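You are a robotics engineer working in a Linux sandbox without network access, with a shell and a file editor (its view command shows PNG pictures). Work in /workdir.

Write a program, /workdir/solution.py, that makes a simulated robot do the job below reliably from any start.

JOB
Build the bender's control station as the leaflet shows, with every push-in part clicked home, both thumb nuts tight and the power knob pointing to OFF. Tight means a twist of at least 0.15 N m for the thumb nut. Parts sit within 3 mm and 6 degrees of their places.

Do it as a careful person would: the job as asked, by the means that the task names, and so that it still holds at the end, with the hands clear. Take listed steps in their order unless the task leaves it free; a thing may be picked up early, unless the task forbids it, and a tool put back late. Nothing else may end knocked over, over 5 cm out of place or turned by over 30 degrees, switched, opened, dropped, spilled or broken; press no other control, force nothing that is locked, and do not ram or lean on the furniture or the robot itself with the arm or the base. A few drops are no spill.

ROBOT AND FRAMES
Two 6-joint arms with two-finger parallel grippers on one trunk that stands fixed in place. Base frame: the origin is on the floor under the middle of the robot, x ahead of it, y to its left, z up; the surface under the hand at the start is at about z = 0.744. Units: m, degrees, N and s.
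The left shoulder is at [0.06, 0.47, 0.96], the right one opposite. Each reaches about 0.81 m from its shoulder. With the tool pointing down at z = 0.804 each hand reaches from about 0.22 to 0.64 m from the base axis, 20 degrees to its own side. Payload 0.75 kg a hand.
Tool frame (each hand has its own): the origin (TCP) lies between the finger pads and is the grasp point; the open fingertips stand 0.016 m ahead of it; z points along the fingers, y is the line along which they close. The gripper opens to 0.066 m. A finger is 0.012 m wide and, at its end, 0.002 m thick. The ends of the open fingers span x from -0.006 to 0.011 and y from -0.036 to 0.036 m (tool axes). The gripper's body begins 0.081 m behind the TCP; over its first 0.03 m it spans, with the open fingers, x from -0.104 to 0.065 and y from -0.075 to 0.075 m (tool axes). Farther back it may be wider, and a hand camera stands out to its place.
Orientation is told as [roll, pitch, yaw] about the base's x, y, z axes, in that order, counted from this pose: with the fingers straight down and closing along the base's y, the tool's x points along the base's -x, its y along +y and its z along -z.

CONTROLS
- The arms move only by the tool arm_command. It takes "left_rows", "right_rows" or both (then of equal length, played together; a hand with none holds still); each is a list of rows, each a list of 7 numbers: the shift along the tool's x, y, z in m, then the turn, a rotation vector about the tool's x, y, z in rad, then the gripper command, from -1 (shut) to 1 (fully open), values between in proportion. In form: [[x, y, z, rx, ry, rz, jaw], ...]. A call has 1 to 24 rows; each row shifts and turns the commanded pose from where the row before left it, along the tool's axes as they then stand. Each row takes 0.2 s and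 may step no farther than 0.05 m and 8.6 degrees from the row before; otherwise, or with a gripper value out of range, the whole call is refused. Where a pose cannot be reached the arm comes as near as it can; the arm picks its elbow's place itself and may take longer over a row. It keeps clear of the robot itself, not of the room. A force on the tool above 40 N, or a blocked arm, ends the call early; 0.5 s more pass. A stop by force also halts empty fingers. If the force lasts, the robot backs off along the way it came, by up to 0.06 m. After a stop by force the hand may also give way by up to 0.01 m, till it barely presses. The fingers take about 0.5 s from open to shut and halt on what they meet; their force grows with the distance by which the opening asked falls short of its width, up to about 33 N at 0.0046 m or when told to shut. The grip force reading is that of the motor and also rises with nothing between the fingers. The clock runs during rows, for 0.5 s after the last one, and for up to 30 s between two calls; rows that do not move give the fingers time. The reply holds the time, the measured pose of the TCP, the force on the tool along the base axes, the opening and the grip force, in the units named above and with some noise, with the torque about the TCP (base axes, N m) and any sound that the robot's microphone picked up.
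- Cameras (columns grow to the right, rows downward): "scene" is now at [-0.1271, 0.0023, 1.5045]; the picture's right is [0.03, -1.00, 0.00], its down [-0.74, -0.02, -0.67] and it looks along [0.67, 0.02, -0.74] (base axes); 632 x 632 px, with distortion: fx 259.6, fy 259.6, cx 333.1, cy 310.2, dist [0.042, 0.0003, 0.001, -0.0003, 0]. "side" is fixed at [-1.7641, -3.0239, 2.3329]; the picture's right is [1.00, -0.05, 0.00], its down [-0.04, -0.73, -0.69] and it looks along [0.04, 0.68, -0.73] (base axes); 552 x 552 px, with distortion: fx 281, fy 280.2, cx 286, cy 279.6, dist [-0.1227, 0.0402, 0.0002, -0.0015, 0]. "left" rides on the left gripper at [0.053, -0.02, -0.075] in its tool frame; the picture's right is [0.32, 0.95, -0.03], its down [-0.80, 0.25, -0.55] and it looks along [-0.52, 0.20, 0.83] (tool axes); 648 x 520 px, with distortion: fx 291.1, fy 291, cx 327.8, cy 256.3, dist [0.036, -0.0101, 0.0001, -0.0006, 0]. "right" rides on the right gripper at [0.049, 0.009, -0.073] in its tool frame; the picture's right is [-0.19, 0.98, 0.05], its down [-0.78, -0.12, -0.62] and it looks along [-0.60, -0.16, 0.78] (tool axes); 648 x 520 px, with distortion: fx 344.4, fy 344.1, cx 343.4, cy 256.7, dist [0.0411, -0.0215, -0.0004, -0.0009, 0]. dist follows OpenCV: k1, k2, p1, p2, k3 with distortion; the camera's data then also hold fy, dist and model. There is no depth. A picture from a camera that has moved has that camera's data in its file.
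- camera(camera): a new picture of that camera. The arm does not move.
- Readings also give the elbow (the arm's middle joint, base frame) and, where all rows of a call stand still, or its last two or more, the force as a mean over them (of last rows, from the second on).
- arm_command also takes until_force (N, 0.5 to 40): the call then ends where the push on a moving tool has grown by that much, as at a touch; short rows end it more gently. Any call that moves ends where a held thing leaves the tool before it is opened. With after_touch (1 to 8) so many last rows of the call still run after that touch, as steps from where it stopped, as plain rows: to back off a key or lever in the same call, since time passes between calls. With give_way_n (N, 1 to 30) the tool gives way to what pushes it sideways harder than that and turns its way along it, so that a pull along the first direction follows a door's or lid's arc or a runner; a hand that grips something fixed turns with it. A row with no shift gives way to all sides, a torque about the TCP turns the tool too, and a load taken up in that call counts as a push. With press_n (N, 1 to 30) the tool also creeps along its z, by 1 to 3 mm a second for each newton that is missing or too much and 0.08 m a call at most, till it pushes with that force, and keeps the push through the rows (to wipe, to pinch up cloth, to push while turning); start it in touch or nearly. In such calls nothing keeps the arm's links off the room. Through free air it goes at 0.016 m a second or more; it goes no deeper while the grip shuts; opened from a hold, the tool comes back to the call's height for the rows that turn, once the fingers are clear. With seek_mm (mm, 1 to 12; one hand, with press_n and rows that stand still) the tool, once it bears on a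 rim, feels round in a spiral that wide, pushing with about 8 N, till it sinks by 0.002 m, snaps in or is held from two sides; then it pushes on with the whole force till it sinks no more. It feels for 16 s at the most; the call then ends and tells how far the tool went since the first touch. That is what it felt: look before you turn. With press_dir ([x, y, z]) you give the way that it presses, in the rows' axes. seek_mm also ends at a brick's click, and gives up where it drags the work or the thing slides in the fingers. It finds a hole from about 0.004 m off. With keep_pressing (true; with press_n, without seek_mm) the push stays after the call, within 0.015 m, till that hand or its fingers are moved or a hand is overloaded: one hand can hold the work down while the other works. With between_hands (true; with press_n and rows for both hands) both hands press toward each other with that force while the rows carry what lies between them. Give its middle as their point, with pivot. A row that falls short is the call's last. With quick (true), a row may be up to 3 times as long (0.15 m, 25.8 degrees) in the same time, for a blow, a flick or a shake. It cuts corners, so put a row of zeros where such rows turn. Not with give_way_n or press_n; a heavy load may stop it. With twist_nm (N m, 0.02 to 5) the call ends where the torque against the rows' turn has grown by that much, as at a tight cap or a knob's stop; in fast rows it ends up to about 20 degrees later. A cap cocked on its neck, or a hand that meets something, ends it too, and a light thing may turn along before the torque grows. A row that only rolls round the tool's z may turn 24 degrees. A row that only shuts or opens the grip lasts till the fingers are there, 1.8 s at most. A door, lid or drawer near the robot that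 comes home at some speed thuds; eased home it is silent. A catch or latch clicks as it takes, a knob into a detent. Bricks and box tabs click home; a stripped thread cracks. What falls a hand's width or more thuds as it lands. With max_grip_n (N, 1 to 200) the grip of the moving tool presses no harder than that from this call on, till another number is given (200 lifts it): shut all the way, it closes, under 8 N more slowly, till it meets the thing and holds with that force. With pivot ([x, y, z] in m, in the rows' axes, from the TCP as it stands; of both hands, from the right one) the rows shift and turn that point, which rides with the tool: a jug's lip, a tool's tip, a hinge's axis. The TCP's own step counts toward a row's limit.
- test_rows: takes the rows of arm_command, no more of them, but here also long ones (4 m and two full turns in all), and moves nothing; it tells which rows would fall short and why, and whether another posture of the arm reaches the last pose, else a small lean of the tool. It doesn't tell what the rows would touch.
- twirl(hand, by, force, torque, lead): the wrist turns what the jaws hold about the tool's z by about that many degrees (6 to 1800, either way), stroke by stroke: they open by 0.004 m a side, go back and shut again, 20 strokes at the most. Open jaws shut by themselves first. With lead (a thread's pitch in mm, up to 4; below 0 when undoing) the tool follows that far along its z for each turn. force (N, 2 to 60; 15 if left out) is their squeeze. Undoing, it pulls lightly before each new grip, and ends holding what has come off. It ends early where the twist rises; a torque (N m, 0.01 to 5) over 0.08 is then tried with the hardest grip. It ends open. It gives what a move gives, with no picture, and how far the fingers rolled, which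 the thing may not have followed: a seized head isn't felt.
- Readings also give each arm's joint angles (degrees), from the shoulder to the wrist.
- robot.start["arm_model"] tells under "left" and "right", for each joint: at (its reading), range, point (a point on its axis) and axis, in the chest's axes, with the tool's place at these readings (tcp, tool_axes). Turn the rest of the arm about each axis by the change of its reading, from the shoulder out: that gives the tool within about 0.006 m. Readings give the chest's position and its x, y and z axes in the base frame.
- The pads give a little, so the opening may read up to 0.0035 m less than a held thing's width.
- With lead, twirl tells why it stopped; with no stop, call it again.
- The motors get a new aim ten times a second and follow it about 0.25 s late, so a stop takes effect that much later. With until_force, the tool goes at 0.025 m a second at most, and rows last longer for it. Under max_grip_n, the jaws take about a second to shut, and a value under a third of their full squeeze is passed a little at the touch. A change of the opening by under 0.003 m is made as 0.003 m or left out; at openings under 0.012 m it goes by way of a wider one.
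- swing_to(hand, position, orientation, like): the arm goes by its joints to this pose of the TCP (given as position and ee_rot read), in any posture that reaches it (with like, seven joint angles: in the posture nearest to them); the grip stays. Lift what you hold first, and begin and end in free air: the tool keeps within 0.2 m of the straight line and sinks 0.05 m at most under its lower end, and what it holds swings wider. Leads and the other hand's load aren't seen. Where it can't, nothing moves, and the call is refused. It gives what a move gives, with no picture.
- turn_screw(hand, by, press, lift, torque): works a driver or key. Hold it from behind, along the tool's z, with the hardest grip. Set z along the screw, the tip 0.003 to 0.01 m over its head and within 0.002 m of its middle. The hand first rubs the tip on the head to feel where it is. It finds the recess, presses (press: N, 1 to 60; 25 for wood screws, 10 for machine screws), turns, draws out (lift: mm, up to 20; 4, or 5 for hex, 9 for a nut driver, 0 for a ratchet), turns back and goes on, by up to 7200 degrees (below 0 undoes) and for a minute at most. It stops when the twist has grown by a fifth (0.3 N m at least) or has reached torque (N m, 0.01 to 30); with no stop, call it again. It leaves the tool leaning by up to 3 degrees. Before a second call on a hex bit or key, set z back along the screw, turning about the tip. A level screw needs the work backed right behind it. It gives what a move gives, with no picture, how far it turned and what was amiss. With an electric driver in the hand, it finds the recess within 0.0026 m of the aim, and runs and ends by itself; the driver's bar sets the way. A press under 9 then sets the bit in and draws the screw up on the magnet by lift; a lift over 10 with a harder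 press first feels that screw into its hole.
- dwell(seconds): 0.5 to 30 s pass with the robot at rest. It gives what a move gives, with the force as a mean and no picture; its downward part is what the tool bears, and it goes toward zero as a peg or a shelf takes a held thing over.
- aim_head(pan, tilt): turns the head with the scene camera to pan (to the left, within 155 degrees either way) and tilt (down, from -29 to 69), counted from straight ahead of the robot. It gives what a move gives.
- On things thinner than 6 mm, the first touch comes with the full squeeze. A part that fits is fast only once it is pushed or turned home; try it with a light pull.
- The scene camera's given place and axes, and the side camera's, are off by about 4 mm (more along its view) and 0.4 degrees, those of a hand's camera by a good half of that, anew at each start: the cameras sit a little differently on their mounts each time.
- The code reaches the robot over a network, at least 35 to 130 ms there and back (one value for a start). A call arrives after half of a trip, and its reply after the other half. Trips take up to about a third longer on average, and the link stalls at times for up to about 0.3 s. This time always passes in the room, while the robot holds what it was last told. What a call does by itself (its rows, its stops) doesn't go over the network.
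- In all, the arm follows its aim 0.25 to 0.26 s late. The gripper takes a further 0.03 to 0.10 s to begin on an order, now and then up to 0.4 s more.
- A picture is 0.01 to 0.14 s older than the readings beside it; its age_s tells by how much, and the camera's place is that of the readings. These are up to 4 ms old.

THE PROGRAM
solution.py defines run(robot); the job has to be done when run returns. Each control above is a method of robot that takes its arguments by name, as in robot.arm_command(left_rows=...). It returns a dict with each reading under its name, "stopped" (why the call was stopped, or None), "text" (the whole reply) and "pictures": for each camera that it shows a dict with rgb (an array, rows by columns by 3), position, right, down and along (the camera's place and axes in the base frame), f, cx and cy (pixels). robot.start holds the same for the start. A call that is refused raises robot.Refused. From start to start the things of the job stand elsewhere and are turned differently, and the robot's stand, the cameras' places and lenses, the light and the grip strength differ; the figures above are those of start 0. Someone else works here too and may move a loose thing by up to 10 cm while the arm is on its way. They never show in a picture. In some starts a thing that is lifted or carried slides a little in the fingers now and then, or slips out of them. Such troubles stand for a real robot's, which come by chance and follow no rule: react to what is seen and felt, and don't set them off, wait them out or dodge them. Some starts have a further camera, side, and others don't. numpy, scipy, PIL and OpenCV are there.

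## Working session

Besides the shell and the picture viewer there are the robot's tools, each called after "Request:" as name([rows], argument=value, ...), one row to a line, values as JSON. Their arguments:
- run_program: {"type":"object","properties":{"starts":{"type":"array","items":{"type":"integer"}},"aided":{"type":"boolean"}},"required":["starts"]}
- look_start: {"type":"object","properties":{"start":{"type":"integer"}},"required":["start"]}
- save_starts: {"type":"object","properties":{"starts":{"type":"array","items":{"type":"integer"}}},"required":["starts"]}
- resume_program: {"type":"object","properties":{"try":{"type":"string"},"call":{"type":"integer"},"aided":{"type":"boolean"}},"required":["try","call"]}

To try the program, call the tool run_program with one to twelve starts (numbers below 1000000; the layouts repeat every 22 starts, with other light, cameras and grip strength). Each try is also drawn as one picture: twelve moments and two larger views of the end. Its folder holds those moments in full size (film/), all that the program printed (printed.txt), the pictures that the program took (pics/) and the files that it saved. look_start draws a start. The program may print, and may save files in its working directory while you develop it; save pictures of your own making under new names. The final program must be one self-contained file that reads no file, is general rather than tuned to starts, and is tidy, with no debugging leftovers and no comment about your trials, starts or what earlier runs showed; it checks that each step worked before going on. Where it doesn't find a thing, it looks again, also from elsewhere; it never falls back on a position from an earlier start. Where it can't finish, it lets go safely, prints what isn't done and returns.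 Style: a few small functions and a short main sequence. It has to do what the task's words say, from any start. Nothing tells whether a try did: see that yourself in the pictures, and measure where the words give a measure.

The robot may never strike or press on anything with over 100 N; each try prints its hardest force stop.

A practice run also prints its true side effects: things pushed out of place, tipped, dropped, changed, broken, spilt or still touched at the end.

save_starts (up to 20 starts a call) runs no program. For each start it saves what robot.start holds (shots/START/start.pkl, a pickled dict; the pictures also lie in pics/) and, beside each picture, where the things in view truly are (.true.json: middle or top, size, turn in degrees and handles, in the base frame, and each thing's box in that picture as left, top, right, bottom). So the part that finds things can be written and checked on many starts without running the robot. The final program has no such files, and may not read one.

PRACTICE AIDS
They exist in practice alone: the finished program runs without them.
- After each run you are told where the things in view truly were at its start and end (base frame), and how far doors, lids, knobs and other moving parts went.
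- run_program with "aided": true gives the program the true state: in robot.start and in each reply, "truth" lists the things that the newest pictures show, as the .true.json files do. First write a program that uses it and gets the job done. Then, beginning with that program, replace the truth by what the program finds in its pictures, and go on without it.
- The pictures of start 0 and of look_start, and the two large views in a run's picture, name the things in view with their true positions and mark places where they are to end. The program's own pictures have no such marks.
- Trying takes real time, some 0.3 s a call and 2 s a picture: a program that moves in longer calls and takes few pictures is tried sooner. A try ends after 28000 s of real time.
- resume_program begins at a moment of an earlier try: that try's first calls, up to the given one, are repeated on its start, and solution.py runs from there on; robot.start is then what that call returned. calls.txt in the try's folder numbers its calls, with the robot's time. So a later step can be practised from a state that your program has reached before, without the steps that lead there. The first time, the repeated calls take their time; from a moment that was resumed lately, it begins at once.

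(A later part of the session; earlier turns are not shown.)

```bash
cd /workdir/runs/031_start44; cat printed.txt | tail; grep -v "measure\|  land\|  press\|  thread\|  stroke\|  wrench" dbg.txt | cut -c1-150 | head -70
```

```text
Not sure: the thumb nut may not be home.
The control station is built.
[4] leaflet [682.76 -95.05 744.    -0.    -0.   -92.45] 1.00 0.92
[4] cover [576.6  308.93 744.    -0.     0.   -76.48] 1.00 1.19
[4] base [540.03  19.14 744.     0.     0.   -99.11] 1.00 1.17
[48] ===== fit relay (-60, 31, 10) cpu 26
[174] search 57 views ['relay', 'fuse carrier', 'green contact block']
[174]   cand 0.80 lamp lens [ 586. -343.  758.] tilt 0 True
[174]   cand 0.77 fuse carrier [ 556. -174.  762.] tilt 0 True
[174]   cand 0.77 green contact block [ 576. -219.  765.] tilt 0 True
[174]   cand 0.76 stop button cap [ 517. -317.  762.] tilt 0 True
[174]   cand 0.76 fuse carrier [ 560. -277.  762.] tilt 0 True
[174]   cand 0.74 green contact block [ 627. -144.  765.] tilt 0 True
[174]   cand 0.74 thumb nut [ 567. -399.  754.] tilt 0 True
[174]   cand 0.74 thumb nut [322. 140. 755.] tilt 0 True
[174]   cand 0.73 fuse carrier [ 512. -219.  762.] tilt 0 True
[174]   cand 0.72 green button cap [ 387. -387.  757.] tilt 0 True
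[174]   cand 0.72 red contact block [ 343. -212.  765.] tilt 0 True
[174]   cand 0.70 relay [ 513. -257.  768.] tilt 0 True
[174]   cand 0.67 relay [424. -71. 767.] tilt 0 True
[174]   cand 0.64 black button cap [373. 240. 757.] tilt 0 True
[174]   cand 0.63 pilot bulb [291. 301. 757.] tilt 0 True
[174]   cand 0.59 power knob [351. 366. 761.] tilt 0 True
[174] DRAG [310.   -40.   745.98   0.     0.   -90.  ] ['relay'] left [-68.85 -23.2   37.29  11.77 -11.77  89.44]
[174] LIFT relay [424. -71. 767.] right lean 0 [ 47.  49.  66.   2.  66. -97.]
[178]  check relay 0.88 [-0.27 -1.54 -0.72  0.16  0.38  0.32]
[184]  grip [ 0.8   0.62 -0.07 -0.06  0.09  0.16] [-2. -1.  1.]
[185]  gripped 21.4 of 22.1 [ 0.69  0.82  0.44 -0.15 -0.02  0.16]
[187]  held relay 0.85 [ 0.33 -0.13  1.87 -0.03  2.96  0.41] 21.4
[192]  held relay 0.91 [-0.01 -0.1   0.35  0.2   0.35  0.05] 21.4
[196]  put [-2.12 -1.87 -3.12 -0.42  0.55  0.02] [-2.3 -2.   1.3]
[200]  check relay 0.85 [-3.73 -1.99 -1.06 -0.04 -0.11  0.12]
[200] ===== fit relay (-60, 31, 10) cpu 77
[202] DRAG [310.   -40.   745.98   0.     0.   -90.  ] [] left [-68.85 -23.2   37.29  11.77 -11.77  89.44]
[206]  check base 0.67 [-0.41  0.67  0.02  0.05 -0.02  0.02]
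[211]  grip [ 0.04 -0.01  0.98 -0.14  0.06 -0.11] [-6.4  4.1  0.9]
[212]  gripped 31.5 of 29.8 [-0.24 -0.06  1.16 -0.11  0.07 -0.01]
[213]   drag [11.65  9.03 -2.73  0.07 -0.11  0.99] [ 8.2 -3.2 -2.9] 31.5
[214]   drag [ 7.84  6.87 -5.88  0.15  0.17  1.09] [ 5.9 -3.2 -5.9] 31.7
[215]   drag [ 6.05  5.76 -7.46  0.3   0.57  1.14] [ 3.7 -2.6 -6.1] 32.0
[216]   drag [ 5.28  7.1  -8.49  0.6   0.38  1.34] [ 3.2 -2.8 -6.1] 32.4
[220] ===== fit relay (-60, 31, 10) cpu 81
[235] LIFT relay [ 446. -207.  767.] right lean 0 [33. 37. 89.  1. 54. 38.]
[238]  check relay 0.85 [ 0.12 -0.09 -0.55 -0.02 -0.09  0.1 ]
[243]  grip [ 0.33 -0.33  0.06  0.04  0.04  0.09] [ 0.9 -0.4  1.6]
[244]  gripped 21.4 of 22.1 [ 0.63 -0.32  0.95  0.04  0.04 -0.21]
[246]  held relay 0.91 [ 0.23 -0.22  1.94 -0.04  2.42 -0.13] 21.4
[250]  held relay 0.82 [ 0.06 -0.01 -0.    0.19  0.08  0.2 ] 21.4
[250]  check base 0.77 [ 0.47  0.68  0.35 -0.04 -0.    0.  ]
[261]    >> heard: snap
[264] ===== fit relay (-18, 31, 10) cpu 87
[266] LIFT relay [ 513. -257.  768.] right lean 0 [24. 42. 79.  2. 60. 29.]
[269]  check relay 0.88 [-0.59  0.38 -0.68 -0.05 -0.15 -3.3 ]
[274]  grip [-0.01  1.   -0.43  0.08 -0.03 -0.04] [2.5 0.  1.8]
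[275]  gripped 21.4 of 22.1 [ 0.1   0.91  0.36 -0.01 -0.14 -0.05]
[277]  held relay 0.84 [-0.15 -0.21  2.16 -0.57  2.1  -0.07] 21.4
[281]  held relay 0.71 [ 0.24  0.33 -0.57 -0.18  0.1   0.24] 21.4
[281]  check base 0.80 [-0.14 -0.29 -0.29 -0.03 -0.12  0.02]
[312]    >> heard: snap
[315] ===== fit fuse carrier (19, 31, 10) cpu 88
[317] LIFT fuse carrier [ 512. -219.  762.] right lean 0 [ 29.  46.  74.   2.  61. -82.]
[320]  check fuse carrier 0.86 [-0.12  1.97 -0.77  0.48  0.24 -0.98]
[325]  grip [ 0.28  0.27 -0.2   0.09  0.    0.1 ] [1.4 1.1 0.8]
[326]  gripped 27.6 of 28.2 [ 0.5   0.25 -0.11  0.09  0.1   0.1 ]
[328]  held fuse carrier 0.70 [-0.55 -0.14 -0.21  0.02 -3.22 -0.09] 27.6
[334]  held fuse carrier 0.70 [-0.07 -0.06  2.43  0.26  4.33 -0.06] 27.6
[334]  check base 0.79 [-1.63 -4.85 -0.18  0.07 -0.05 -1.02]
[345]    >> heard: snap
[348] ===== fit fuse carrier (45, 31, 10) cpu 90
[350] LIFT fuse carrier [ 560. -277.  762.] right lean 0 [ 21.  49.  67.   2.  65. -97.]
[354]  check fuse carrier 0.90 [-0.65  0.48 -0.72  0.43  0.3  -0.26]
[359]  grip [-0.05 -0.48  0.34  0.11 -0.16  0.06] [1.7 0.1 1.3]
```

```bash
cd /workdir; ls; ls src; wc -l src/*.py; ls runs/031_start44 | head -30; cat runs/031_start44/printed.txt | tail -30
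```

```text
__pycache__
dev
pics
runs
shots
solution.py
src
start0
v
dbg.py
mk.sh
old
p1_geo.py
p2_shapes.py
p3_vis.py
p4_arm.py
p5_cal.py
p6_bench.py
p7_plan.py
p8_skills.py
p9_main.py
   60 src/dbg.py
  121 src/p1_geo.py
  175 src/p2_shapes.py
  234 src/p3_vis.py
  135 src/p4_arm.py
   51 src/p5_cal.py
  209 src/p6_bench.py
  131 src/p7_plan.py
  235 src/p8_skills.py
  103 src/p9_main.py
 1454 total
c1005.pkl
c1042.pkl
c1073.pkl
c1102.pkl
c200.pkl
c220.pkl
c264.pkl
c315.pkl
c348.pkl
c392.pkl
c432.pkl
c462.pkl
c48.pkl
c496.pkl
c530.pkl
c601.pkl
c729.pkl
c885.pkl
c904.pkl
c976.pkl
calls.txt
d0178_check.jpg
d0187_held.jpg
d0192_held.jpg
d0200_check.jpg
d0206_check.jpg
d0238_check.jpg
d0246_held.jpg
d0250_check.jpg
d0250_held.jpg
Not sure: the thumb nut may not be home.
The control station is built.
```

```bash
cd /workdir/src; cat p1_geo.py p2_shapes.py
```

```text
"""Builds the bender's control station with two soft arms and their hand cameras.

Lengths are in millimetres, angles in radians, poses are 4 x 4 matrices in the base frame.
"""
from copy import copy
from functools import cache, cached_property
from itertools import product

import cv2
import numpy as np
from scipy.spatial import ConvexHull
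from scipy.spatial.transform import Rotation

# ---------------------------------------------------------------- geometry

DEG = np.pi / 180
X, Y, Z = 0, 1, 2
inv, norm = np.linalg.inv, np.linalg.norm


class Failed(Exception):
    """A step did not work."""


def pose(rot=np.eye(3), at=(0, 0, 0)):
    out = np.zeros(np.broadcast_shapes(np.shape(rot)[:-2], np.shape(at)[:-1]) + (4, 4))
    out[..., :3, :3], out[..., :3, 3], out[..., 3, 3] = rot, at, 1
    return out


def shift(x=0, y=0, z=0):
    return pose(at=np.stack(np.broadcast_arrays(x, y, z), -1))


def turn(axis, angle):
    out = np.tile(np.eye(4), np.shape(angle) + (1, 1))
    i, j = (axis + 1) % 3, (axis + 2) % 3
    out[..., i, i] = out[..., j, j] = np.cos(angle)
    out[..., j, i], out[..., i, j] = np.sin(angle), -np.sin(angle)
    return out


def apply(T, points):
    return np.asarray(points, float) @ np.swapaxes(T[..., :3, :3], -1, -2) + (T[..., None, :3, 3] if T.ndim > 2 else T[:3, 3])


def twist(T):
    return np.concatenate([T[..., :3, 3], Rotation.from_matrix(T[..., :3, :3]).as_rotvec()], -1)


def nudge(v):
    return pose(Rotation.from_rotvec(v[..., 3:]).as_matrix(), v[..., :3])


def blend(a, b, share):
    """Poses on the straight way from a to b."""
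    return a @ nudge(np.multiply.outer(share, twist(inv(a) @ b)))


def flat(x, y, z, yaw):
    return shift(x, y, z) @ turn(Z, yaw)


def yaw_of(T):
    return np.arctan2(T[..., 1, 0], T[..., 0, 0])


def wrap(angle):
    return (angle + np.pi) % (2 * np.pi) - np.pi


def tilt_of(T):
    return np.arccos(np.clip(T[..., 2, 2], -1, 1))


def unit(v):
    return v / (norm(v, axis=-1, keepdims=True) + 1e-12)


# ---------------------------------------------------------------- kinematics

DOWN = pose(np.diag([-1.0, 1, -1]))
HANDED = {"left": -1, "right": 1}
SHOULDER = {"left": np.array([60, 470, 960.1]), "right": np.array([60, -470, 960.1])}
UPPER, CRANK, FOREARM, HAND = np.hypot(300, 60), np.arctan2(60, 300), 299.6, 199.5
JOINT_LOW = np.array([-100, -70, 24, -100, 14, -172]) * DEG
JOINT_HIGH = np.array([100, 70, 160, 100, 121, 172]) * DEG


def forward(side, q):
    g, q = HANDED[side], np.moveaxis(q, -1, 0)
    elbow = pose(at=SHOULDER[side]) @ turn(Z, g * q[0]) @ turn(Y, q[1]) @ shift(60, 0, 300)
    wrist = elbow @ turn(Y, q[2] - np.pi / 2) @ shift(FOREARM)
    return wrist @ turn(X, g * q[3]) @ turn(Y, q[4]) @ turn(X, g * q[5]) @ turn(Y, np.pi / 2) @ shift(z=HAND)


def inverse(side, T):
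    g, w = HANDED[side], T[..., :3, 3] - HAND * T[..., :3, 2] - SHOULDER[side]
    bearing, d = np.arctan2(w[..., 1], w[..., 0]), norm(w, axis=-1)
    lift = np.arccos(np.clip((UPPER**2 + d * d - FOREARM**2) / (2 * UPPER * d), -1, 1))
    shoulder = np.arccos(w[..., 2] / d) - lift - CRANK
    elbow = np.arccos(np.clip((d * d - UPPER**2 - FOREARM**2) / (2 * UPPER * FOREARM), -1, 1)) + CRANK
    M = turn(Y, np.pi / 2 - shoulder - elbow) @ turn(Z, -bearing) @ T @ turn(Y, -np.pi / 2)
    return np.stack([g * bearing, shoulder, elbow, g * np.arctan2(M[..., 1, 0], -M[..., 2, 0]),
                     np.arccos(np.clip(M[..., 0, 0], -1, 1)), g * np.arctan2(M[..., 0, 1], M[..., 0, 2])], -1)


def slack(q):
    """How far the joints are inside their working ranges."""
    return np.minimum(q - JOINT_LOW, JOINT_HIGH - q).min(-1)


def jacobian(side, q, point=(0, 0, 0)):
    T = forward(side, q + np.r_[np.zeros((1, 6)), 1e-5 * np.eye(6)]) @ pose(at=point)
    return np.c_[T[1:, :3, 3] - T[0, :3, 3], twist(T[1:] @ inv(T[0]))[:, 3:]].T / 1e-5


def leaning(at, bearing, lean, spin=0):
    """A tool pose whose fingers lean toward the bearing."""
    return pose(at=at) @ turn(Z, bearing) @ turn(Y, -lean) @ DOWN @ turn(Z, spin)


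# ---------------------------------------------------------------- shapes


def rect(width, depth, z, x=0, y=0):
    return np.array([(1, 1, 0), (-1, 1, 0), (-1, -1, 0), (1, -1, 0)]) * [width / 2, depth / 2, 0] + [x, y, z]


def ring(diameter, z, x=0, y=0, n=32):
    a = np.arange(n) * 2 * np.pi / n
    return np.c_[np.cos(a), np.sin(a), 0 * a] * diameter / 2 + [x, y, z]


def box(width, depth, low, high, x=0, y=0):
    return np.r_[rect(width, depth, low, x, y), rect(width, depth, high, x, y)]


def rod(diameter, low, high, x=0, y=0):
    return np.r_[ring(diameter, low, x, y), ring(diameter, high, x, y)]


class Shape:
    """Convex solids and flat marks, with points along the edges that a camera can see."""

    def __init__(self, solids, marks=(), step=2.0):
        self.solids, self.corners, self.planes, edges = solids, np.vstack(solids), [], []
        for solid in solids:
            hull = ConvexHull(solid)
            self.planes.append(np.unique(hull.equations.round(6), axis=0))
            for (face, k), other in np.ndenumerate(hull.neighbors):
                n1, n2 = hull.equations[[face, other], :3]
                if face < other and n1 @ n2 < 0.99999:
                    edges.append((*solid[np.delete(hull.simplices[face], k)], n1, n2, n1 @ n2 < 0.5))
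        for mark in marks:
            edges += [(a, b, (0, 0, 1), (0, 0, 1), True) for a, b in zip(mark, np.roll(mark, 1, 0))]
        rows = []
        for a, b, n1, n2, sharp in edges:
            n = int(np.clip(round(norm(b - a) / step), 1, 60))
            rows += [(*(a + (b - a) * (k + 0.5) / n), *(unit(b - a) * min(norm(b - a) / n, step)), *n1, *n2, sharp)
                     for k in range(n)]
        self.points, self.runs, self.n1, self.n2, sharp = np.split(np.array(rows), [3, 6, 9, 12], 1)
        self.sharp, self.middle = sharp[:, 0] > 0, (self.corners.min(0) + self.corners.max(0)) / 2

    def hides(self, eye, points, margin=-0.05):
        hidden = np.zeros(len(points), bool)
        for planes in self.planes:
            rate = (points - eye) @ planes[:, :3].T + 1e-9
            cut = (margin - planes[:, :3] @ eye - planes[:, 3]) / rate
            hidden |= np.where(rate < 0, cut, 0).max(1, initial=0) < np.where(rate > 0, cut, 1).min(1, initial=1)
        return hidden

    def visible(self, eye, most):
        front1, front2 = (((eye - self.points) * n).sum(1) > 0 for n in (self.n1, self.n2))
        index = np.flatnonzero((front1 != front2) | (self.sharp & front1))
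        index = index[::len(index) // most + 1]
        return index[~self.hides(eye, self.points[index])]


STUDS = [(-100, 32), (100, 32)]
SOCKETS = ([(x, 31, 27.9, 31.9, 18.8, 18.8) for x in (-60, -18)] + [(x, 31, 14.8, 33.8, 8.7, 23.6) for x in (19, 45, 71)]
           + [(x, -26, 22, 30, 12.7, 18.8) for x in (-22.5, 22.5, 67.5)])
COLLARS = [(x, -22) for x in (-22.5, 22.5, 67.5)]
BASE = Shape([box(240, 120, 0, 4), np.r_[box(232.8, 112.8, 4, 9.2), rect(229, 109, 11)], box(29.2, 29.2, 11, 38.1, -67.5, -24)]
             + [box(w, d, 11, 17.9, x, y) for x, y, w, d, _, _ in SOCKETS]
             + [rod(d, low, high, *at) for at in STUDS for d, low, high in ((11.8, 11, 62.2), (5, 62.2, 73))],
             [rect(w, d, 17.9, x, y) for x, y, _, _, w, d in SOCKETS])
COVER = Shape([box(240, 120, 0, 60), box(23.7, 23.7, 60, 70.7, -67.5, -22), rod(30.1, 60, 62.2, 0, 34), rod(16.8, 62.2, 66.9, 0, 34)]
              + [rod(28.5, 60, 70.8, *at) for at in COLLARS],
              [rect(169.7, 39.8, 60, 0, 35.9), rect(8.7, 14.6, 70.7, -67.5, -22), ring(10.5, 66.9, 0, 34)]
              + [ring(6.7, 60, *at, n=16) for at in STUDS] + [ring(20.6, 70.8, *at) for at in COLLARS])
LEAFLET = Shape([apply(turn(X, 58 * DEG), box(406, 292, -2, 0, 0, 146))], step=5)
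LEAFLET_ROOM = [box(430, 200 - y, 0, 2 * y + 20, 0, 95 + y / 2) for y in range(0, 120, 10)]
SURROUNDINGS = [box(175, 1400, 0, 845, 87.5), box(1100, 100, 0, 1100, 550, 710)]
FINGER_EDGES = np.array([[(16.03, 17.75, -20.11), (9.1, 2.6, 14.3)], [(7.9, -0.4, 15.3), (1.6, -0.43, 15.3)],
                         [(-1.6, -0.13, 12.2), (-14.58, 3.46, -23.72)]])
FINGER = np.array([(9, -0.4, 15.6), (-0.5, -0.4, 15.6), (9, 2, 15.8), (-0.5, 2, 15.8),
                   (22, 6, -50), (22, 31, -50), (-28, 7, -60), (-28, 35, -60)])


def on_fingers(points, opening):
    """Points of one finger, on each of the two."""
    return np.stack([(points + [0, opening / 2, 0]) * [1, side, 1] for side in (1, -1)])


RELAY = Shape([box(18, 18, 0, 8), box(27, 22, 8, 11.6), box(26.7, 21.7, 11.6, 42.8)], step=1.5)
FUSE = Shape([box(8, 23, 0, 8), box(12.7, 27.6, 8, 31.7)], step=1.5)
BLOCK = Shape([box(12, 18, 0, 8), box(15.6, 27.5, 8, 32.4), box(5.7, 7.6, 32.4, 38)], step=1.5)
CAP = Shape([rod(17.2, 0, 11.5), np.r_[rod(22.9, 11.5, 20.2), ring(20.5, 22.5)]], [ring(20.5, 22.5)], step=1.5)
STOP = Shape([rod(17.2, 0, 11.5), rod(24, 11.5, 17), np.r_[rod(34.9, 17, 26.6), ring(22.5, 32)]], step=1.5)
LENS = Shape([np.r_[rod(26, 0, 18.8), ring(20.4, 24)]], [ring(20.4, 24)], step=1.5)
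BULB = Shape([rod(9.8, 0, 9), np.r_[rod(12.5, 9, 17.5), ring(8.2, 21)]], [ring(8.2, 21)], step=1.5)
POINTER = np.array([(x, y, z) for x, y in ((5.9, -16), (-5.9, -16), (-5.9, 9), (0, 18.8), (5.9, 9)) for z in (16.5, 30)])
KNOB = Shape([box(8, 14, 0, 11.5), rod(27.9, 11.5, 16.5), POINTER], [rect(2.9, 14.8, 30, 0, 10.1)], step=1.5)
NUT = Shape([rod(14, 0, 4.8), rod(23.9, 4.8, 16.5)], [ring(6.2, 16.5, n=16)], step=1.5)


def finger_points():
    tip, root = FINGER[[[0, 1], [2, 3]]], FINGER[[[4, 6], [5, 7]]]
    edges = tip + np.multiply.outer(np.linspace(0, 1, 13) ** 1.6, root - tip)
    return np.linspace(edges[:, :, 0], edges[:, :, 1], 5).reshape(-1, 3)


def body_points(mount):
    """Points on the gripper's body with its cameras, and on the room that they sweep as the hand draws back."""
    rail, bracket, camera = (grid.reshape(3, -1).T for grid in (
        np.mgrid[-35:35:5j, -100:100:13j, -72:-90:2j], np.mgrid[-104:35:9j, -45:45:6j, -81:-130:2j], np.mgrid[-13:13:3j, -13:13:3j, -22:1:2j]))
    return np.vstack([np.r_[rail, bracket, apply(mount, camera)] - (0, 0, back) for back in (0, 25, 50)])


FINGER_POINTS, ASKEW = finger_points(), 60


class Kind:
    """A kind of thing: how it looks, where and from which sides it is gripped, and where it goes."""

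    def __init__(self, name, shape, hue, grip=None, turns=24, seats=(), rim=0, sides=range(0, 360, 15)):
        self.name, self.shape, self.hue, self.grip = name, shape, hue, np.array(grip)
        self.sides, self.turns, self.seats, self.rim = np.array(sides) * DEG, turns, seats, rim

    @cached_property
    def rests(self):
        """The ways in which it can lie, upright first."""
        weights = [ConvexHull(solid).volume for solid in self.shape.solids]
        corners = self.shape.corners - np.average([solid.mean(0) for solid in self.shape.solids], 0, weights)
        rests = [np.eye(4), turn(X, np.pi)]
        for quarter in range(max(4 // self.turns, 1)):
            rolled = turn(X, np.arange(181) * DEG) @ turn(Z, quarter * np.pi / 2)
            height = -apply(rolled, corners)[..., 2].min(1)
            rests += [rolled[k] for k in range(50, 131) if height[k] <= height[k - 9:k + 10].min()]
        return rests

    def lying(self, rest, yaw, at, scale):
        """Its pose when it rests on the level of at, with its middle over that point."""
        turned = turn(Z, yaw) @ rest
        x, y, _ = apply(turned, self.shape.middle * scale)
        return pose(at=at) @ shift(-x, -y, -apply(turned, self.shape.corners * scale)[:, 2].min()) @ turned

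    def alike(self, T):
        """The poses that cannot be told from T."""
        return T @ turn(Z, np.arange(self.turns) * 2 * np.pi / self.turns)

    @cache
    def grasps(self, arm, scale):
        """The tool's poses in the thing's frame, side by side; the widths gripped; how poor each hold is."""
        holds = np.array([(-4, 10, 0), (0, 10, 2), (1.5, 10, 5), (-4, 13.5, 8), (1.5, 14.5, 30)])
        side, lean, hold = (a.ravel() for a in np.meshgrid(self.sides, np.arange(-24, 24) * 7.5 * DEG, range(5), indexing="ij"))
        raised, depth, poor = holds[hold].T
        across = np.where((lean == 0) & (self.shape is NUT), 0.5, 4)
        tools = pose(at=self.grip * scale) @ flat(0, 0, raised, side) @ turn(Y, -lean) @ DOWN @ shift(-across, 0, -depth)
        handle = max(k for k, planes in enumerate(self.shape.planes) if (planes @ np.r_[self.grip, 1]).max() < 0)
        widths = np.ptp(self.shape.solids[handle] @ tools[:, :3, 1].T, axis=0) * scale
        for k in range(len(tools)):
            points = apply(tools[k], np.r_[on_fingers(FINGER_POINTS, widths[k] + 4).reshape(-1, 3), arm.body]) / scale
            points = points[(abs(points - self.shape.middle) < np.ptp(self.shape.corners, axis=0) / 2 + 2).all(1)]
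            if any(((points @ p[:, :3].T + p[:, 3]).max(1) < 1.5).any() for j, p in enumerate(self.shape.planes) if j != handle):
                poor[k] = np.inf
        askew = np.ptp(self.shape.planes[handle][:, :3] @ tools[:, :3, 1].T, axis=0) < 1.98
        return tools, widths, poor + ASKEW * askew


LEAFLET_KIND = Kind("leaflet", LEAFLET, "any")
BASE_KIND = Kind("base", BASE, "any", (-67.5, -24, 30), 1)
COVER_KIND = Kind("cover", COVER, "any", (22.5, -22, 67.5), 1, [(0, 0, 5.5)], 10.5, (30, 45, 60, 210, 225, 240))
NUT_KIND = Kind("thumb nut", NUT, "amber", (0, 0, 9.5), 24, [(*at, 60) for at in STUDS], rim=8)
INNER = [Kind("relay", RELAY, "amber", (0, 0, 34), 2, [(x, 31, 10) for x in (-60, -18)], 8),
         Kind("fuse carrier", FUSE, "white", (0, 0, 26), 2, [(x, 31, 10) for x in (19, 45, 71)], 8),
         Kind("green contact block", BLOCK, "green", (0, 0, 26), 2, [(x, -26, 10) for x in (-22.5, 22.5)], 8),
         Kind("red contact block", BLOCK, "red", (0, 0, 26), 2, [(67.5, -26, 10)], 8)]
OUTER = [Kind("pilot bulb", BULB, "white", (0, 0, 15.5), 24, [(0, 34, 60)], rim=7),
         Kind("lamp lens", LENS, "amber", (0, 0, 15), 24, [(0, 34, 62.2)], rim=4.8),
         Kind("power knob", KNOB, "black", (0, -2, 24.5), 1, [(-67.5, -22, 59.3)], 11.5),
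         Kind("green button cap", CAP, "green", (0, 0, 19.5), 24, [(-22.5, -22, 59.3)], rim=11.5),
         Kind("black button cap", CAP, "black", (0, 0, 19.5), 24, [(22.5, -22, 59.3)], rim=11.5),
         Kind("stop button cap", STOP, "red", (0, 0, 25), 24, [(67.5, -22, 59.3)], rim=11.5)]
PARTS = INNER + [NUT_KIND] + OUTER
```

```bash
cd /workdir/src; cat p3_vis.py p4_arm.py p5_cal.py
```

```text
# ---------------------------------------------------------------- fitting shapes to pictures

PAD, TABLE = 80, 744.0
ANYWHERE, ON_TABLE, IN_HAND = (20, 20, 20, 0.1, 0.1, 0.1), (5, 5, 0.4, 0.003, 0.003, 0.1), (2, 0.5, 1.2, 0.012, 0.04, 0.02)


class View:
    """One picture, with its camera's place."""

    def __init__(self, picture):
        self.rgb, self.lens = picture["rgb"], np.array(picture["dist"], float)
        self.focal, self.centre = np.array([picture["f"], picture["fy"]]), np.array([picture["cx"], picture["cy"]])
        axes = Rotation.from_matrix(np.transpose([picture["right"], picture["down"], picture["along"]]))
        self.told = self.camera = pose(axes.as_matrix(), np.multiply(picture["position"], 1000))
        self.image = cv2.GaussianBlur(np.sqrt(self.rgb.astype(np.float32) + 10) * 22, (0, 0), 0.7)
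        self.clear = np.zeros(self.rgb.shape[:2], np.uint8)
        self.clear[3:-3, 3:-3] = 1

    def project(self, points):
        p = apply(inv(self.camera), points)
        x, y = (p[..., k] / np.maximum(p[..., 2], 5) for k in (0, 1))
        k1, k2, p1, p2, _ = self.lens
        r2 = np.minimum(x * x + y * y, 2.2)
        radial = 1 + k1 * r2 + k2 * r2 * r2
        return np.stack([x * radial + 2 * p1 * x * y + p2 * (r2 + 2 * x * x),
                         y * radial + 2 * p2 * x * y + p1 * (r2 + 2 * y * y)], -1) * self.focal + self.centre

    def rays(self, pixels):
        matrix = np.array([[self.focal[0], 0, self.centre[0]], [0, self.focal[1], self.centre[1]], [0, 0, 1]])
        xy = cv2.undistortPoints(np.array(pixels, float).reshape(-1, 1, 2), matrix, self.lens)[:, 0]
        return unit(np.c_[xy, np.ones(len(xy))]) @ self.camera[:3, :3].T

    def cast(self, pixels, z):
        """Where the pixels' rays meet the height z."""
        rays = self.rays(pixels)
        return self.camera[:3, 3] + rays * (z - self.camera[2, 3]) / np.minimum(rays[:, 2:], -1e-3)

    def paint(self, mask, solids, value=1, rim=0):
        for solid in solids:
            outline = cv2.convexHull((self.project(solid).clip(-9e3, 9e3) * 16).astype(np.int32))
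            cv2.fillConvexPoly(mask, outline, value, shift=4)
            if rim:
                cv2.polylines(mask, [outline], True, value, 2 * rim, shift=4)
        return mask

    def without(self, solids):
        """The same view, blind where the solids are."""
        view = copy(self)
        view.hues, view.edge_maps = self.hues, self.edge_maps
        view.clear = self.paint(self.clear.copy(), solids, 0, rim=2)
        return view

    def shows(self, pixels):
        x, y = np.moveaxis(pixels.round().clip(0, np.subtract(self.clear.shape[::-1], 1)).astype(int), -1, 0)
        return self.clear[y, x] > 0

    def edges(self, shape, T, scale, most=2000):
        """The edge points in view, their pixels, normals in the picture and weights, and their share of all."""
        index = shape.visible((inv(T) @ self.camera)[:3, 3] / scale, most)
        shown = self.shows(self.project(apply(T, shape.points[index] * scale)))
        index = index[shown]
        points = shape.points[index] * scale
        pixels = self.project(apply(T, points))
        run = self.project(apply(T, points + shape.runs[index] * 0.1)) - pixels
        return points, pixels, unit(run)[:, ::-1] * [-1, 1], np.minimum(norm(run, axis=1) * 10 / 3, 1), len(index) / max(len(shown), 1)

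    def profiles(self, pixels, normals, reach):
        """Offsets along the normals, and how the picture changes there."""
        steps, total = np.arange(-reach - 1, reach + 1.1, 0.5), 0
        for aside in (-1, 0, 1):
            at = ((pixels + aside * normals[:, ::-1] * [1, -1])[:, None] + steps[:, None] * normals[:, None]).astype(np.float32)
            total = total + cv2.remap(self.image, at, None, cv2.INTER_CUBIC, borderMode=cv2.BORDER_REPLICATE) / 3
        return steps[1:-1], total[:, 2:] - total[:, :-2]

    def outline(self, shape, T, scale):
        """A window of the picture, and in it the masks of the shape and of a band round it."""
        solids = [apply(T, solid * scale) for solid in shape.solids]
        pixels = self.project(np.vstack(solids))
        (x0, y0), (x1, y1) = np.clip([pixels.min(0) - 6, pixels.max(0) + 7], 0, self.clear.shape[::-1]).astype(int)
        window = np.s_[min(y0, y1 - 1) if y1 else 0:max(y1, 1), min(x0, x1 - 1) if x1 else 0:max(x1, 1)]
        inside = self.paint(np.zeros_like(self.clear), solids)[window]
        band = cv2.dilate(inside, np.ones((9, 9))) - inside
        return window, inside * self.clear[window], band * self.clear[window]

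    def contrast(self, kind, T, scale):
        """How much more of the kind's hue there is in its outline than round it."""
        window, inside, band = self.outline(kind.shape, T, scale)
        weights = inside / (inside.sum() + 1) - band / (band.sum() + 1)
        return max((self.hues[kind.hue][window] * weights).sum(), 0.6 * (self.hues["any"][window] * weights).sum())

    @cached_property
    def edge_maps(self):
        """How strong the edges are, for eight directions."""
        gx, gy = cv2.Sobel(self.image, -1, 1, 0) / 8, cv2.Sobel(self.image, -1, 0, 1) / 8
        xx, xy, yy = (gx * gx).sum(2), (gx * gy).sum(2), (gy * gy).sum(2)
        strength = (xx + yy) / (xx + yy + 36 + cv2.GaussianBlur(xx + yy, (0, 0), 2))
        angle = np.arctan2(2 * xy, xx - yy) / 2
        return [np.pad(cv2.GaussianBlur(strength * (np.cos(angle - k * np.pi / 8) ** 6 - 0.15), (0, 0), 1.2) * self.clear, PAD)
                for k in range(8)]

    @cached_property
    def hues(self):
        """For each hue, how far each pixel has it; the table's colour is the yardstick."""
        level = 2 * np.log(self.image)
        small = cv2.blur(level, (8, 8))[4::8, 4::8]
        pixels = np.indices(small.shape[:2]).reshape(2, -1).T[:, ::-1] * 8 + 4
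        table = (on_table(self.cast(pixels, TABLE)) & self.shows(pixels)).reshape(small.shape[:2])
        usual = np.median(small[table] if table.any() else small[0], 0)
        table = np.float32(table & ((small - usual).std(2) < 0.06) & (abs(small - usual).max(2) < 0.7))
        ground = (cv2.GaussianBlur(small * table[..., None], (0, 0), 5) + 1e-3 * usual) / (cv2.GaussianBlur(table, (0, 0), 5) + 1e-3)[..., None]
        red, green, blue = np.moveaxis(level - cv2.resize(ground, level.shape[1::-1]), 2, 0)
        greenish, warm = ramp(np.minimum(green - red + 0.05, green - blue), 0.13, 0.28), ramp(red - blue, 0.38, 0.62)
        reddish, dim = ramp(red - 2 * green + blue, 0.2, 0.5), ramp(-green, 0.35, 0.7)
        untinted, plain = ramp(red - blue, 0.08, 0.18), (1 - greenish) * (1 - ramp(red - blue, 0.45, 0.7))
        return {"green": greenish, "red": warm * reddish, "amber": warm * (1 - reddish), "any": np.max([untinted, dim, greenish], 0),
                "white": plain * (1 - dim) * np.maximum(untinted, ramp(green, 0.2, 0.4)), "black": plain * dim * ramp(red - blue, -0.05, 0.1)}


def on_table(points):
    return (abs(points[..., 0] - 540) < 360) & (abs(points[..., 1]) < 600)


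def ramp(value, low, high):
    return np.clip((value - low) / (high - low), 0, 1)


def nearest_peaks(steps, slope, blur):
    """For each profile the offset of the likeliest edge, and a weight from 0 to 1."""
    a, b, c = slope[:, :-2], slope[:, 1:-1], slope[:, 2:]
    offset = steps[1:-1] + 0.25 * np.clip((a - c) / (a - 2 * b + c - 1e-6), -1, 1)
    weight = ((b > a) & (b >= c)) * b * b / (b * b + 100) * np.exp(-0.5 * (offset / blur) ** 2)
    best = np.arange(len(b)), weight.argmax(1)
    return offset[best], weight[best]


def refine(view, shape, T, scale, blurs=(3, 3, 2, 2, 1.5, 1.5, 1, 1, 1), doubt=ANYWHERE, frame=np.eye(4)):
    """Pulls the shape's edges onto the picture's: the pose, the share of edges found, and its information."""
    axes = np.kron(np.eye(2), (inv(frame) @ T)[:3, :3])
    first, hold = T, axes.T @ np.diag(np.power(doubt, -2.0)) @ axes
    for blur in blurs:
        points, pixels, normals, length, _ = view.edges(shape, T, scale)
        if len(points) < 12:
            return first, 0, hold
        steps, slope = view.profiles(pixels, normals, int(2.5 * blur + 1))
        offset, found = nearest_peaks(steps, norm(slope, axis=2), blur)
        J = ((view.project(apply(T @ nudge(np.eye(6) * 1e-4), points)) - pixels) * normals).sum(2) / 1e-4
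        weighted = J * found * length / blur**2
        information = weighted @ J.T + hold
        T = T @ nudge(np.linalg.solve(information, weighted @ offset + hold @ twist(inv(T) @ first)))
    return T, found @ length / length.sum(), information


def slide(view, kind, poses, scale, reach, level=True):
    """Slides each pose's outline over the picture, on its level or round the camera; gives the best spots, best first."""
    hue, size, results = np.pad(view.hues[kind.hue], PAD), 2 * reach + 1, []
    for T in poses:
        _, pixels, normals, length, share = view.edges(kind.shape, T, scale, 200)
        if share < 0.2:
            continue
        (rows, columns), inside, band = view.outline(kind.shape, T, scale)
        around = hue[rows.start + PAD - reach:rows.stop + PAD + reach, columns.start + PAD - reach:columns.stop + PAD + reach]
        votes = 0.3 * cv2.matchTemplate(around, np.float32(inside / (inside.sum() + 1) - band / (band.sum() + 1)), cv2.TM_CCORR)
        bins = np.round(np.arctan2(normals[:, 1], normals[:, 0]) * 8 / np.pi).astype(int) % 8
        for (x, y), k, weight in zip((pixels.round().astype(int) + PAD - reach).tolist(), bins, (length / length.sum()).tolist()):
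            votes += weight * view.edge_maps[k][y:y + size, x:x + size]
        middle, eye = apply(T, kind.shape.middle * scale), view.camera[:3, 3]
        move = np.array(np.unravel_index(votes.argmax(), votes.shape))[::-1] - reach
        ray = view.rays(view.project(middle) + move)[0]
        distance = (middle[2] - eye[2]) / min(ray[2], -1e-3) if level else norm(middle - eye)
        results.append((votes.max() * min(share + 0.2, 1), pose(at=eye + ray * distance - middle) @ T))
    return [T for _, T in sorted(results, key=lambda r: -r[0])]


def spot(view, kind):
    """Searches the head camera's whole picture for a big thing: its pose, its scale and how well it fits."""
    poses = [flat(x, y, TABLE, yaw * DEG) for x in range(320, 900, 130) for y in range(-455, 500, 130) for yaw in range(-170, 0, 10)]
    poses, fits = [T for T in slide(view, kind, poses, 1.02, 30) if on_table(T[:3, 3])][:10], []
    for scale in np.arange(0.9, 1.16, 0.05):
        for T in slide(view, kind, [T @ turn(Z, yaw * DEG) for T in poses for yaw in (-4, 0, 4)], scale, 12)[:3]:
            T, score, _ = refine(view, kind.shape, T, scale, (2, 1.5, 1, 1), (20, 20, 0.01, 1e-4, 1e-4, 0.1))
            fits.append((T, scale, score + view.contrast(kind, T, scale) / 2))
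    return max(fits, key=lambda fit: fit[2])


def locate(view, kind, T, scale, reach, doubt=ANYWHERE):
    """Fits a big thing that is within about reach pixels of where it is expected."""
    spread = np.linspace(-1, 1, 1 + 2 * (reach // 25)) * reach / 60
    guesses = [pose(at=(T - view.camera)[:3, 3] * 0.08 * far) @ T @ turn(Z, 0.13 * yaw) for far in spread for yaw in spread]
    guesses = [T] + slide(view, kind, guesses if reach >= 25 else [T], scale, reach)[:3]
    return max((refine(view, kind.shape, T, scale, (4, 3, 3, 3, 2, 2, 2, 1.5, 1.5, 1, 1, 1), doubt) for T in guesses), key=lambda fit: fit[1])


def match(view, kind, T, scale, reach):
    """Fits a part that lies on the table within reach pixels of T: its pose and how well it fits."""
    for T in slide(view, kind, [T], scale, reach):
        T, score, _ = refine(view, kind.shape, T, scale, (2, 1.5, 1, 1), ON_TABLE)
        return T, (score + view.contrast(kind, T, scale)) / 2
    return T, 0


def blobs(view, hue, level):
    """The places on the level where the picture has a patch of the hue that could be a part."""
    mask = cv2.morphologyEx(np.uint8(view.hues[hue] * view.clear > 0.6), cv2.MORPH_OPEN, np.ones((5, 5)))
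    depth, places = cv2.distanceTransform(cv2.morphologyEx(mask, cv2.MORPH_CLOSE, np.ones((7, 7))), cv2.DIST_L2, 3), []
    while depth.max() > 4:
        row, column = np.unravel_index(depth.argmax(), depth.shape)
        at = view.cast((column, row), level)[0]
        grain = norm(at - view.camera[:3, 3]) / view.focal[0]
        if on_table(at) and grain < 1.2 and 3.5 < depth.max() * grain < 30:
            places.append(at)
        cv2.circle(depth, (int(column), int(row)), int(max(26 / grain, 2 * depth.max())), 0, -1)
    return places


def finger_offset(view, tool, opening):
    """How far the camera sits from its told place on the hand, from where it sees the fingers."""
    share = np.linspace(0, 1, 14)[:, None, None]
    points, ahead = (on_fingers(FINGER_EDGES[:, 0] * (1 - s) + FINGER_EDGES[:, 1] * s, opening).reshape(-1, 3)
                     for s in (share, share + 1e-3))
    outward, offset = np.repeat([[-1, 1], [1, -1]], len(points) // 2, 0), np.zeros(3)
    for reach in (36, 30, 20, 12, 8, 5, 3, 3):
        pixels = view.project(apply(tool, points - offset))
        normals = unit(view.project(apply(tool, ahead - offset)) - pixels)[:, ::-1] * outward
        steps, slope = view.profiles(pixels, normals, reach)
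        miss, weight = nearest_peaks(steps, slope.mean(2).clip(0) / 5, reach)
        J = ((view.project(apply(tool, points - offset - 0.01 * np.eye(3)[:, None])) - pixels) * normals).sum(2) / 0.01
        step = np.zeros(3)
        for _ in range(5):
            weighted = J * weight * view.shows(pixels) / (1 + ((miss - step @ J) * 6 / reach) ** 2)
            step = np.linalg.solve(weighted @ J.T + np.eye(3) / 6, weighted @ miss - offset / 6)
        offset += step
    return offset


# ---------------------------------------------------------------- arms

WIDE, CLICKS = 66, ("snap", "click", "pop")
STIFFNESS = np.array([2.0, 3.7, 4.0, 2.0, 2.3, 1.0]) * 1000 / DEG


def friction_lead(q, way):
    """How far the motors' aim has to be ahead of joints that are to move the given ways."""
    load = np.sin(q[1] + CRANK)
    middle = np.array([0, -0.7 - 1.1 * load, -0.45, 0, 0, 0])
    return (middle + way * np.array([0.08, 0.7 + 0.45 * abs(load), 0.3, 0.12, 0.22, 0.15])) * DEG


def true_tool(side, errors, q):
    """The tool's pose for joint readings q, given the joints' offsets and the shoulder's."""
    return pose(at=SHOULDER[side]) @ nudge(errors[6:12]) @ pose(at=-SHOULDER[side]) @ forward(side, q + errors[:6])


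class Arm:
    """One arm, moved in true coordinates, with its joints' friction allowed for."""

    def __init__(self, robot, side):
        self.robot, self.side, self.errors = robot, side, np.zeros(18)
        self.jaw, self.clicked = WIDE, False
        self.read(robot.start)
        self.aim, self.goal = self.q - np.array([0, 0.9, 0.3, 0, 0, 0]) * DEG, self.q
        self.way, self.trim = np.zeros(6), np.zeros(6)
        view = View(robot.start["pictures"][side])
        self.told_mount = inv(self.tool) @ view.told
        self.mount = pose(at=finger_offset(view, self.tool, self.opening)) @ self.told_mount
        self.body = body_points(self.mount)

    def read(self, reply):
        side = self.side
        rot = Rotation.from_euler("xyz", reply[side + "_ee_rot"], degrees=True).as_matrix()
        self.q = inverse(side, pose(rot, np.multiply(reply[side + "_position"], 1000)) @ DOWN)
        self.opening = reply[side + "_width"] * 1000
        self.force = np.array(reply.get(side + "_mean force", reply[side + "_wrist_force"]))
        self.torque = reply[side + "_torque"][2]
        self.clicked |= any(sound in line for line in reply["text"].splitlines() if line.startswith("heard") for sound in CLICKS)

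    @property
    def tool(self):
        return true_tool(self.side, self.errors, self.q)

    def joints(self, T):
        seat = pose(at=SHOULDER[self.side])
        return inverse(self.side, seat @ inv(nudge(self.errors[6:12])) @ inv(seat) @ T) - self.errors[:6]

    def bearing(self, at):
        return np.arctan2(at[1] - SHOULDER[self.side][1], at[0] - SHOULDER[self.side][0])

    def look(self):
        view = View(self.robot.camera(camera=self.side)["pictures"][self.side])
        view.arm, view.q = self, inverse(self.side, view.told @ inv(self.told_mount))
        view.tool = true_tool(self.side, self.errors, view.q)
        view.camera = view.tool @ nudge(self.errors[12:]) @ self.mount
        view.paint(view.clear, apply(view.tool, on_fingers(FINGER, self.opening)), 0, rim=4)
        return view

    def send(self, aims, rest=0, **options):
        """Plays the motors' aims as rows; tells whether all were played."""
        rows = []
        for aim in aims:
            step = twist(inv(forward(self.side, self.aim)) @ forward(self.side, aim))
            count = int(max(norm(step[:3]) / 46, norm(step[3:]) / (8 * DEG if norm(step[:5]) > 1e-9 else 23 * DEG))) + 1
            poses = forward(self.side, np.linspace(self.aim, aim, count + 1))
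            rows += list(twist(inv(poses[:-1]) @ poses[1:]) / [1000, 1000, 1000, 1, 1, 1])
            self.aim = aim
        rows = [[*map(float, row.round(9)), float(2 * self.jaw / WIDE - 1)] for row in rows + [np.zeros(6)] * rest]
        for first in range(0, len(rows), 24):
            reply = self.robot.arm_command(**{self.side + "_rows": rows[first:first + 24]}, **options)
            self.read(reply)
            if reply["stopped"]:
                self.aim, self.goal, self.trim = self.q, self.q, np.zeros(6)
                return False
        return True

    def follow(self, path, touching=False, **options):
        """Takes the joints along the path, and learns from how far they end off it."""
        aims, edge = [], self.goal
        for q in path:
            moving = abs(q - edge) > np.where((q - edge) * self.way > 0, 0, 0.3 * DEG)
            self.way, edge = np.where(moving, np.sign(q - edge), self.way), np.where(moving, q, edge)
            aims.append(q + friction_lead(q, self.way) + self.trim)
        self.goal = path[-1]
        done = self.send(aims, **options)
        if done and not touching:
            self.trim = self.trim + 0.5 * (self.goal - self.q).clip(-DEG, DEG)
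        return done

    def line(self, T, pace=20, **options):
        """Moves the tool straight to T, by at most about pace in a row."""
        start = true_tool(self.side, self.errors, self.goal)
        step = twist(inv(start) @ T)
        count = int(1.5 * max(norm(step[:3]), norm(step[3:]) * 330) / pace) + 1
        return self.follow(self.joints(blend(start, T, eased(count))), **options)

    def swing(self, T, pace=45):
        """Moves the joints evenly to T, with the tool's height changing evenly too."""
        goal = self.joints(T)
        count = int(1.5 * max(norm(T[:3, 3] - self.tool[:3, 3]), abs(goal - self.q).max() * 330) / pace) + 2
        share = eased(count)
        poses = true_tool(self.side, self.errors, self.q + np.outer(share, goal - self.q))
        poses[:, 2, 3] = self.tool[2, 3] + share * (T[2, 3] - self.tool[2, 3])
        if not self.follow(self.joints(poses)):
            raise Failed(f"the {self.side} arm met something")

    def bear(self, T, point, force, rows=2, rest=0):
        """Pushes down through a point of the tool, by aiming the soft joints beyond the pose T."""
        self.goal = q = self.joints(T)
        give = -force * jacobian(self.side, q + self.errors[:6], point)[2] / STIFFNESS
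        shoulder = np.eye(6)[1]
        return self.send(np.linspace(self.aim, q + friction_lead(q, shoulder) + self.trim * shoulder + give, rows + 1)[1:], rest)

    def relax(self):
        self.goal, self.way = self.q, np.zeros(6)
        self.follow([self.q], touching=True)

    def roll(self, angle, step=23 * DEG, **options):
        """Rolls the wrist alone to the angle, which grows clockwise."""
        aim = np.r_[self.aim[:5], HANDED[self.side] * angle]
        done = self.send(np.linspace(self.aim, aim, int(abs(aim[5] - self.aim[5]) / step) + 2)[1:], **options)
        self.goal = self.q
        return done

    def grip(self, opening, **options):
        self.jaw = np.clip(opening, 0, WIDE)
        self.send([], rest=1, **options)


def eased(count):
    return (1 - np.cos(np.arange(1, count + 1) * np.pi / count)) / 2


# ---------------------------------------------------------------- calibration


class Calibration:
    """Finds the arms' errors, the table's height and the kit's scale from many views of the big parts."""

    SPREAD = np.r_[np.array([1.5, 1, 1, 3, 3, 3]) * DEG, [4] * 3, [0.4 * DEG] * 3, [0.3] * 3, [0.25 * DEG] * 3]
    NOISE = np.diag([0.15] * 3 + [0.08 * DEG] * 3) ** 2

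    def __init__(self, arms):
        self.arms, self.table, self.scale = arms, TABLE, 1.0
        self.places, self.sightings = np.zeros((0, 3)), {arm: [] for arm in arms}

    def new_place(self, T):
        self.places = np.r_[self.places, [[T[0, 3], T[1, 3], yaw_of(T)]]]
        return len(self.places) - 1

    def place(self, index):
        x, y, yaw = self.places[index]
        return flat(x, y, self.table, yaw)

    def add(self, view, T, information, index, height=0):
        seen = inv(view.camera) @ T
        weight = np.linalg.cholesky(inv(inv(information) + self.NOISE)).T
        self.sightings[view.arm].append((view.q, seen[:3, :3], seen[:3, 3] / self.scale, weight, index, height))
        self.solve()

    def misses(self, state):
        (table, scale), places, out = state[36:38], state[38:].reshape(-1, 3), []
        for arm, errors in zip(self.arms, state[:36].reshape(2, 18)):
            if self.sightings[arm]:
                q, rot, at, weight, index, height = map(np.array, zip(*self.sightings[arm]))
                seen = true_tool(arm.side, errors, q) @ nudge(errors[12:]) @ arm.mount @ pose(rot, at * scale)
                x, y, yaw = places[index].T
                out.append(np.einsum("nij,nj->ni", weight, twist(inv(seen) @ flat(x, y, table + height * scale, yaw))))
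        return np.vstack(out)

    def solve(self):
        state = np.r_[self.arms[0].errors, self.arms[1].errors, self.table, self.scale, self.places.ravel()]
        usual = np.r_[np.zeros(36), TABLE, 1, state[38:]]
        hold = np.r_[self.SPREAD, self.SPREAD, 12, 0.06, np.tile([100, 100, 1], len(self.places))] ** -2.0
        for tolerance in (100, 30, 10, 5, 4):
            miss = self.misses(state)
            J = np.array([(self.misses(state + d) - miss).ravel() / 1e-6 for d in np.eye(len(state)) * 1e-6])
            weighted = J / np.repeat(1 + (norm(miss, axis=1) / tolerance) ** 2, 6)
            state -= np.linalg.solve(weighted @ J.T + np.diag(hold), weighted @ miss.ravel() + hold * (state - usual))
        self.arms[0].errors, self.arms[1].errors = state[:36].reshape(2, 18)
        (self.table, self.scale), self.places = state[36:38], state[38:].reshape(-1, 3)
        self.fit = norm(miss, axis=1)
```

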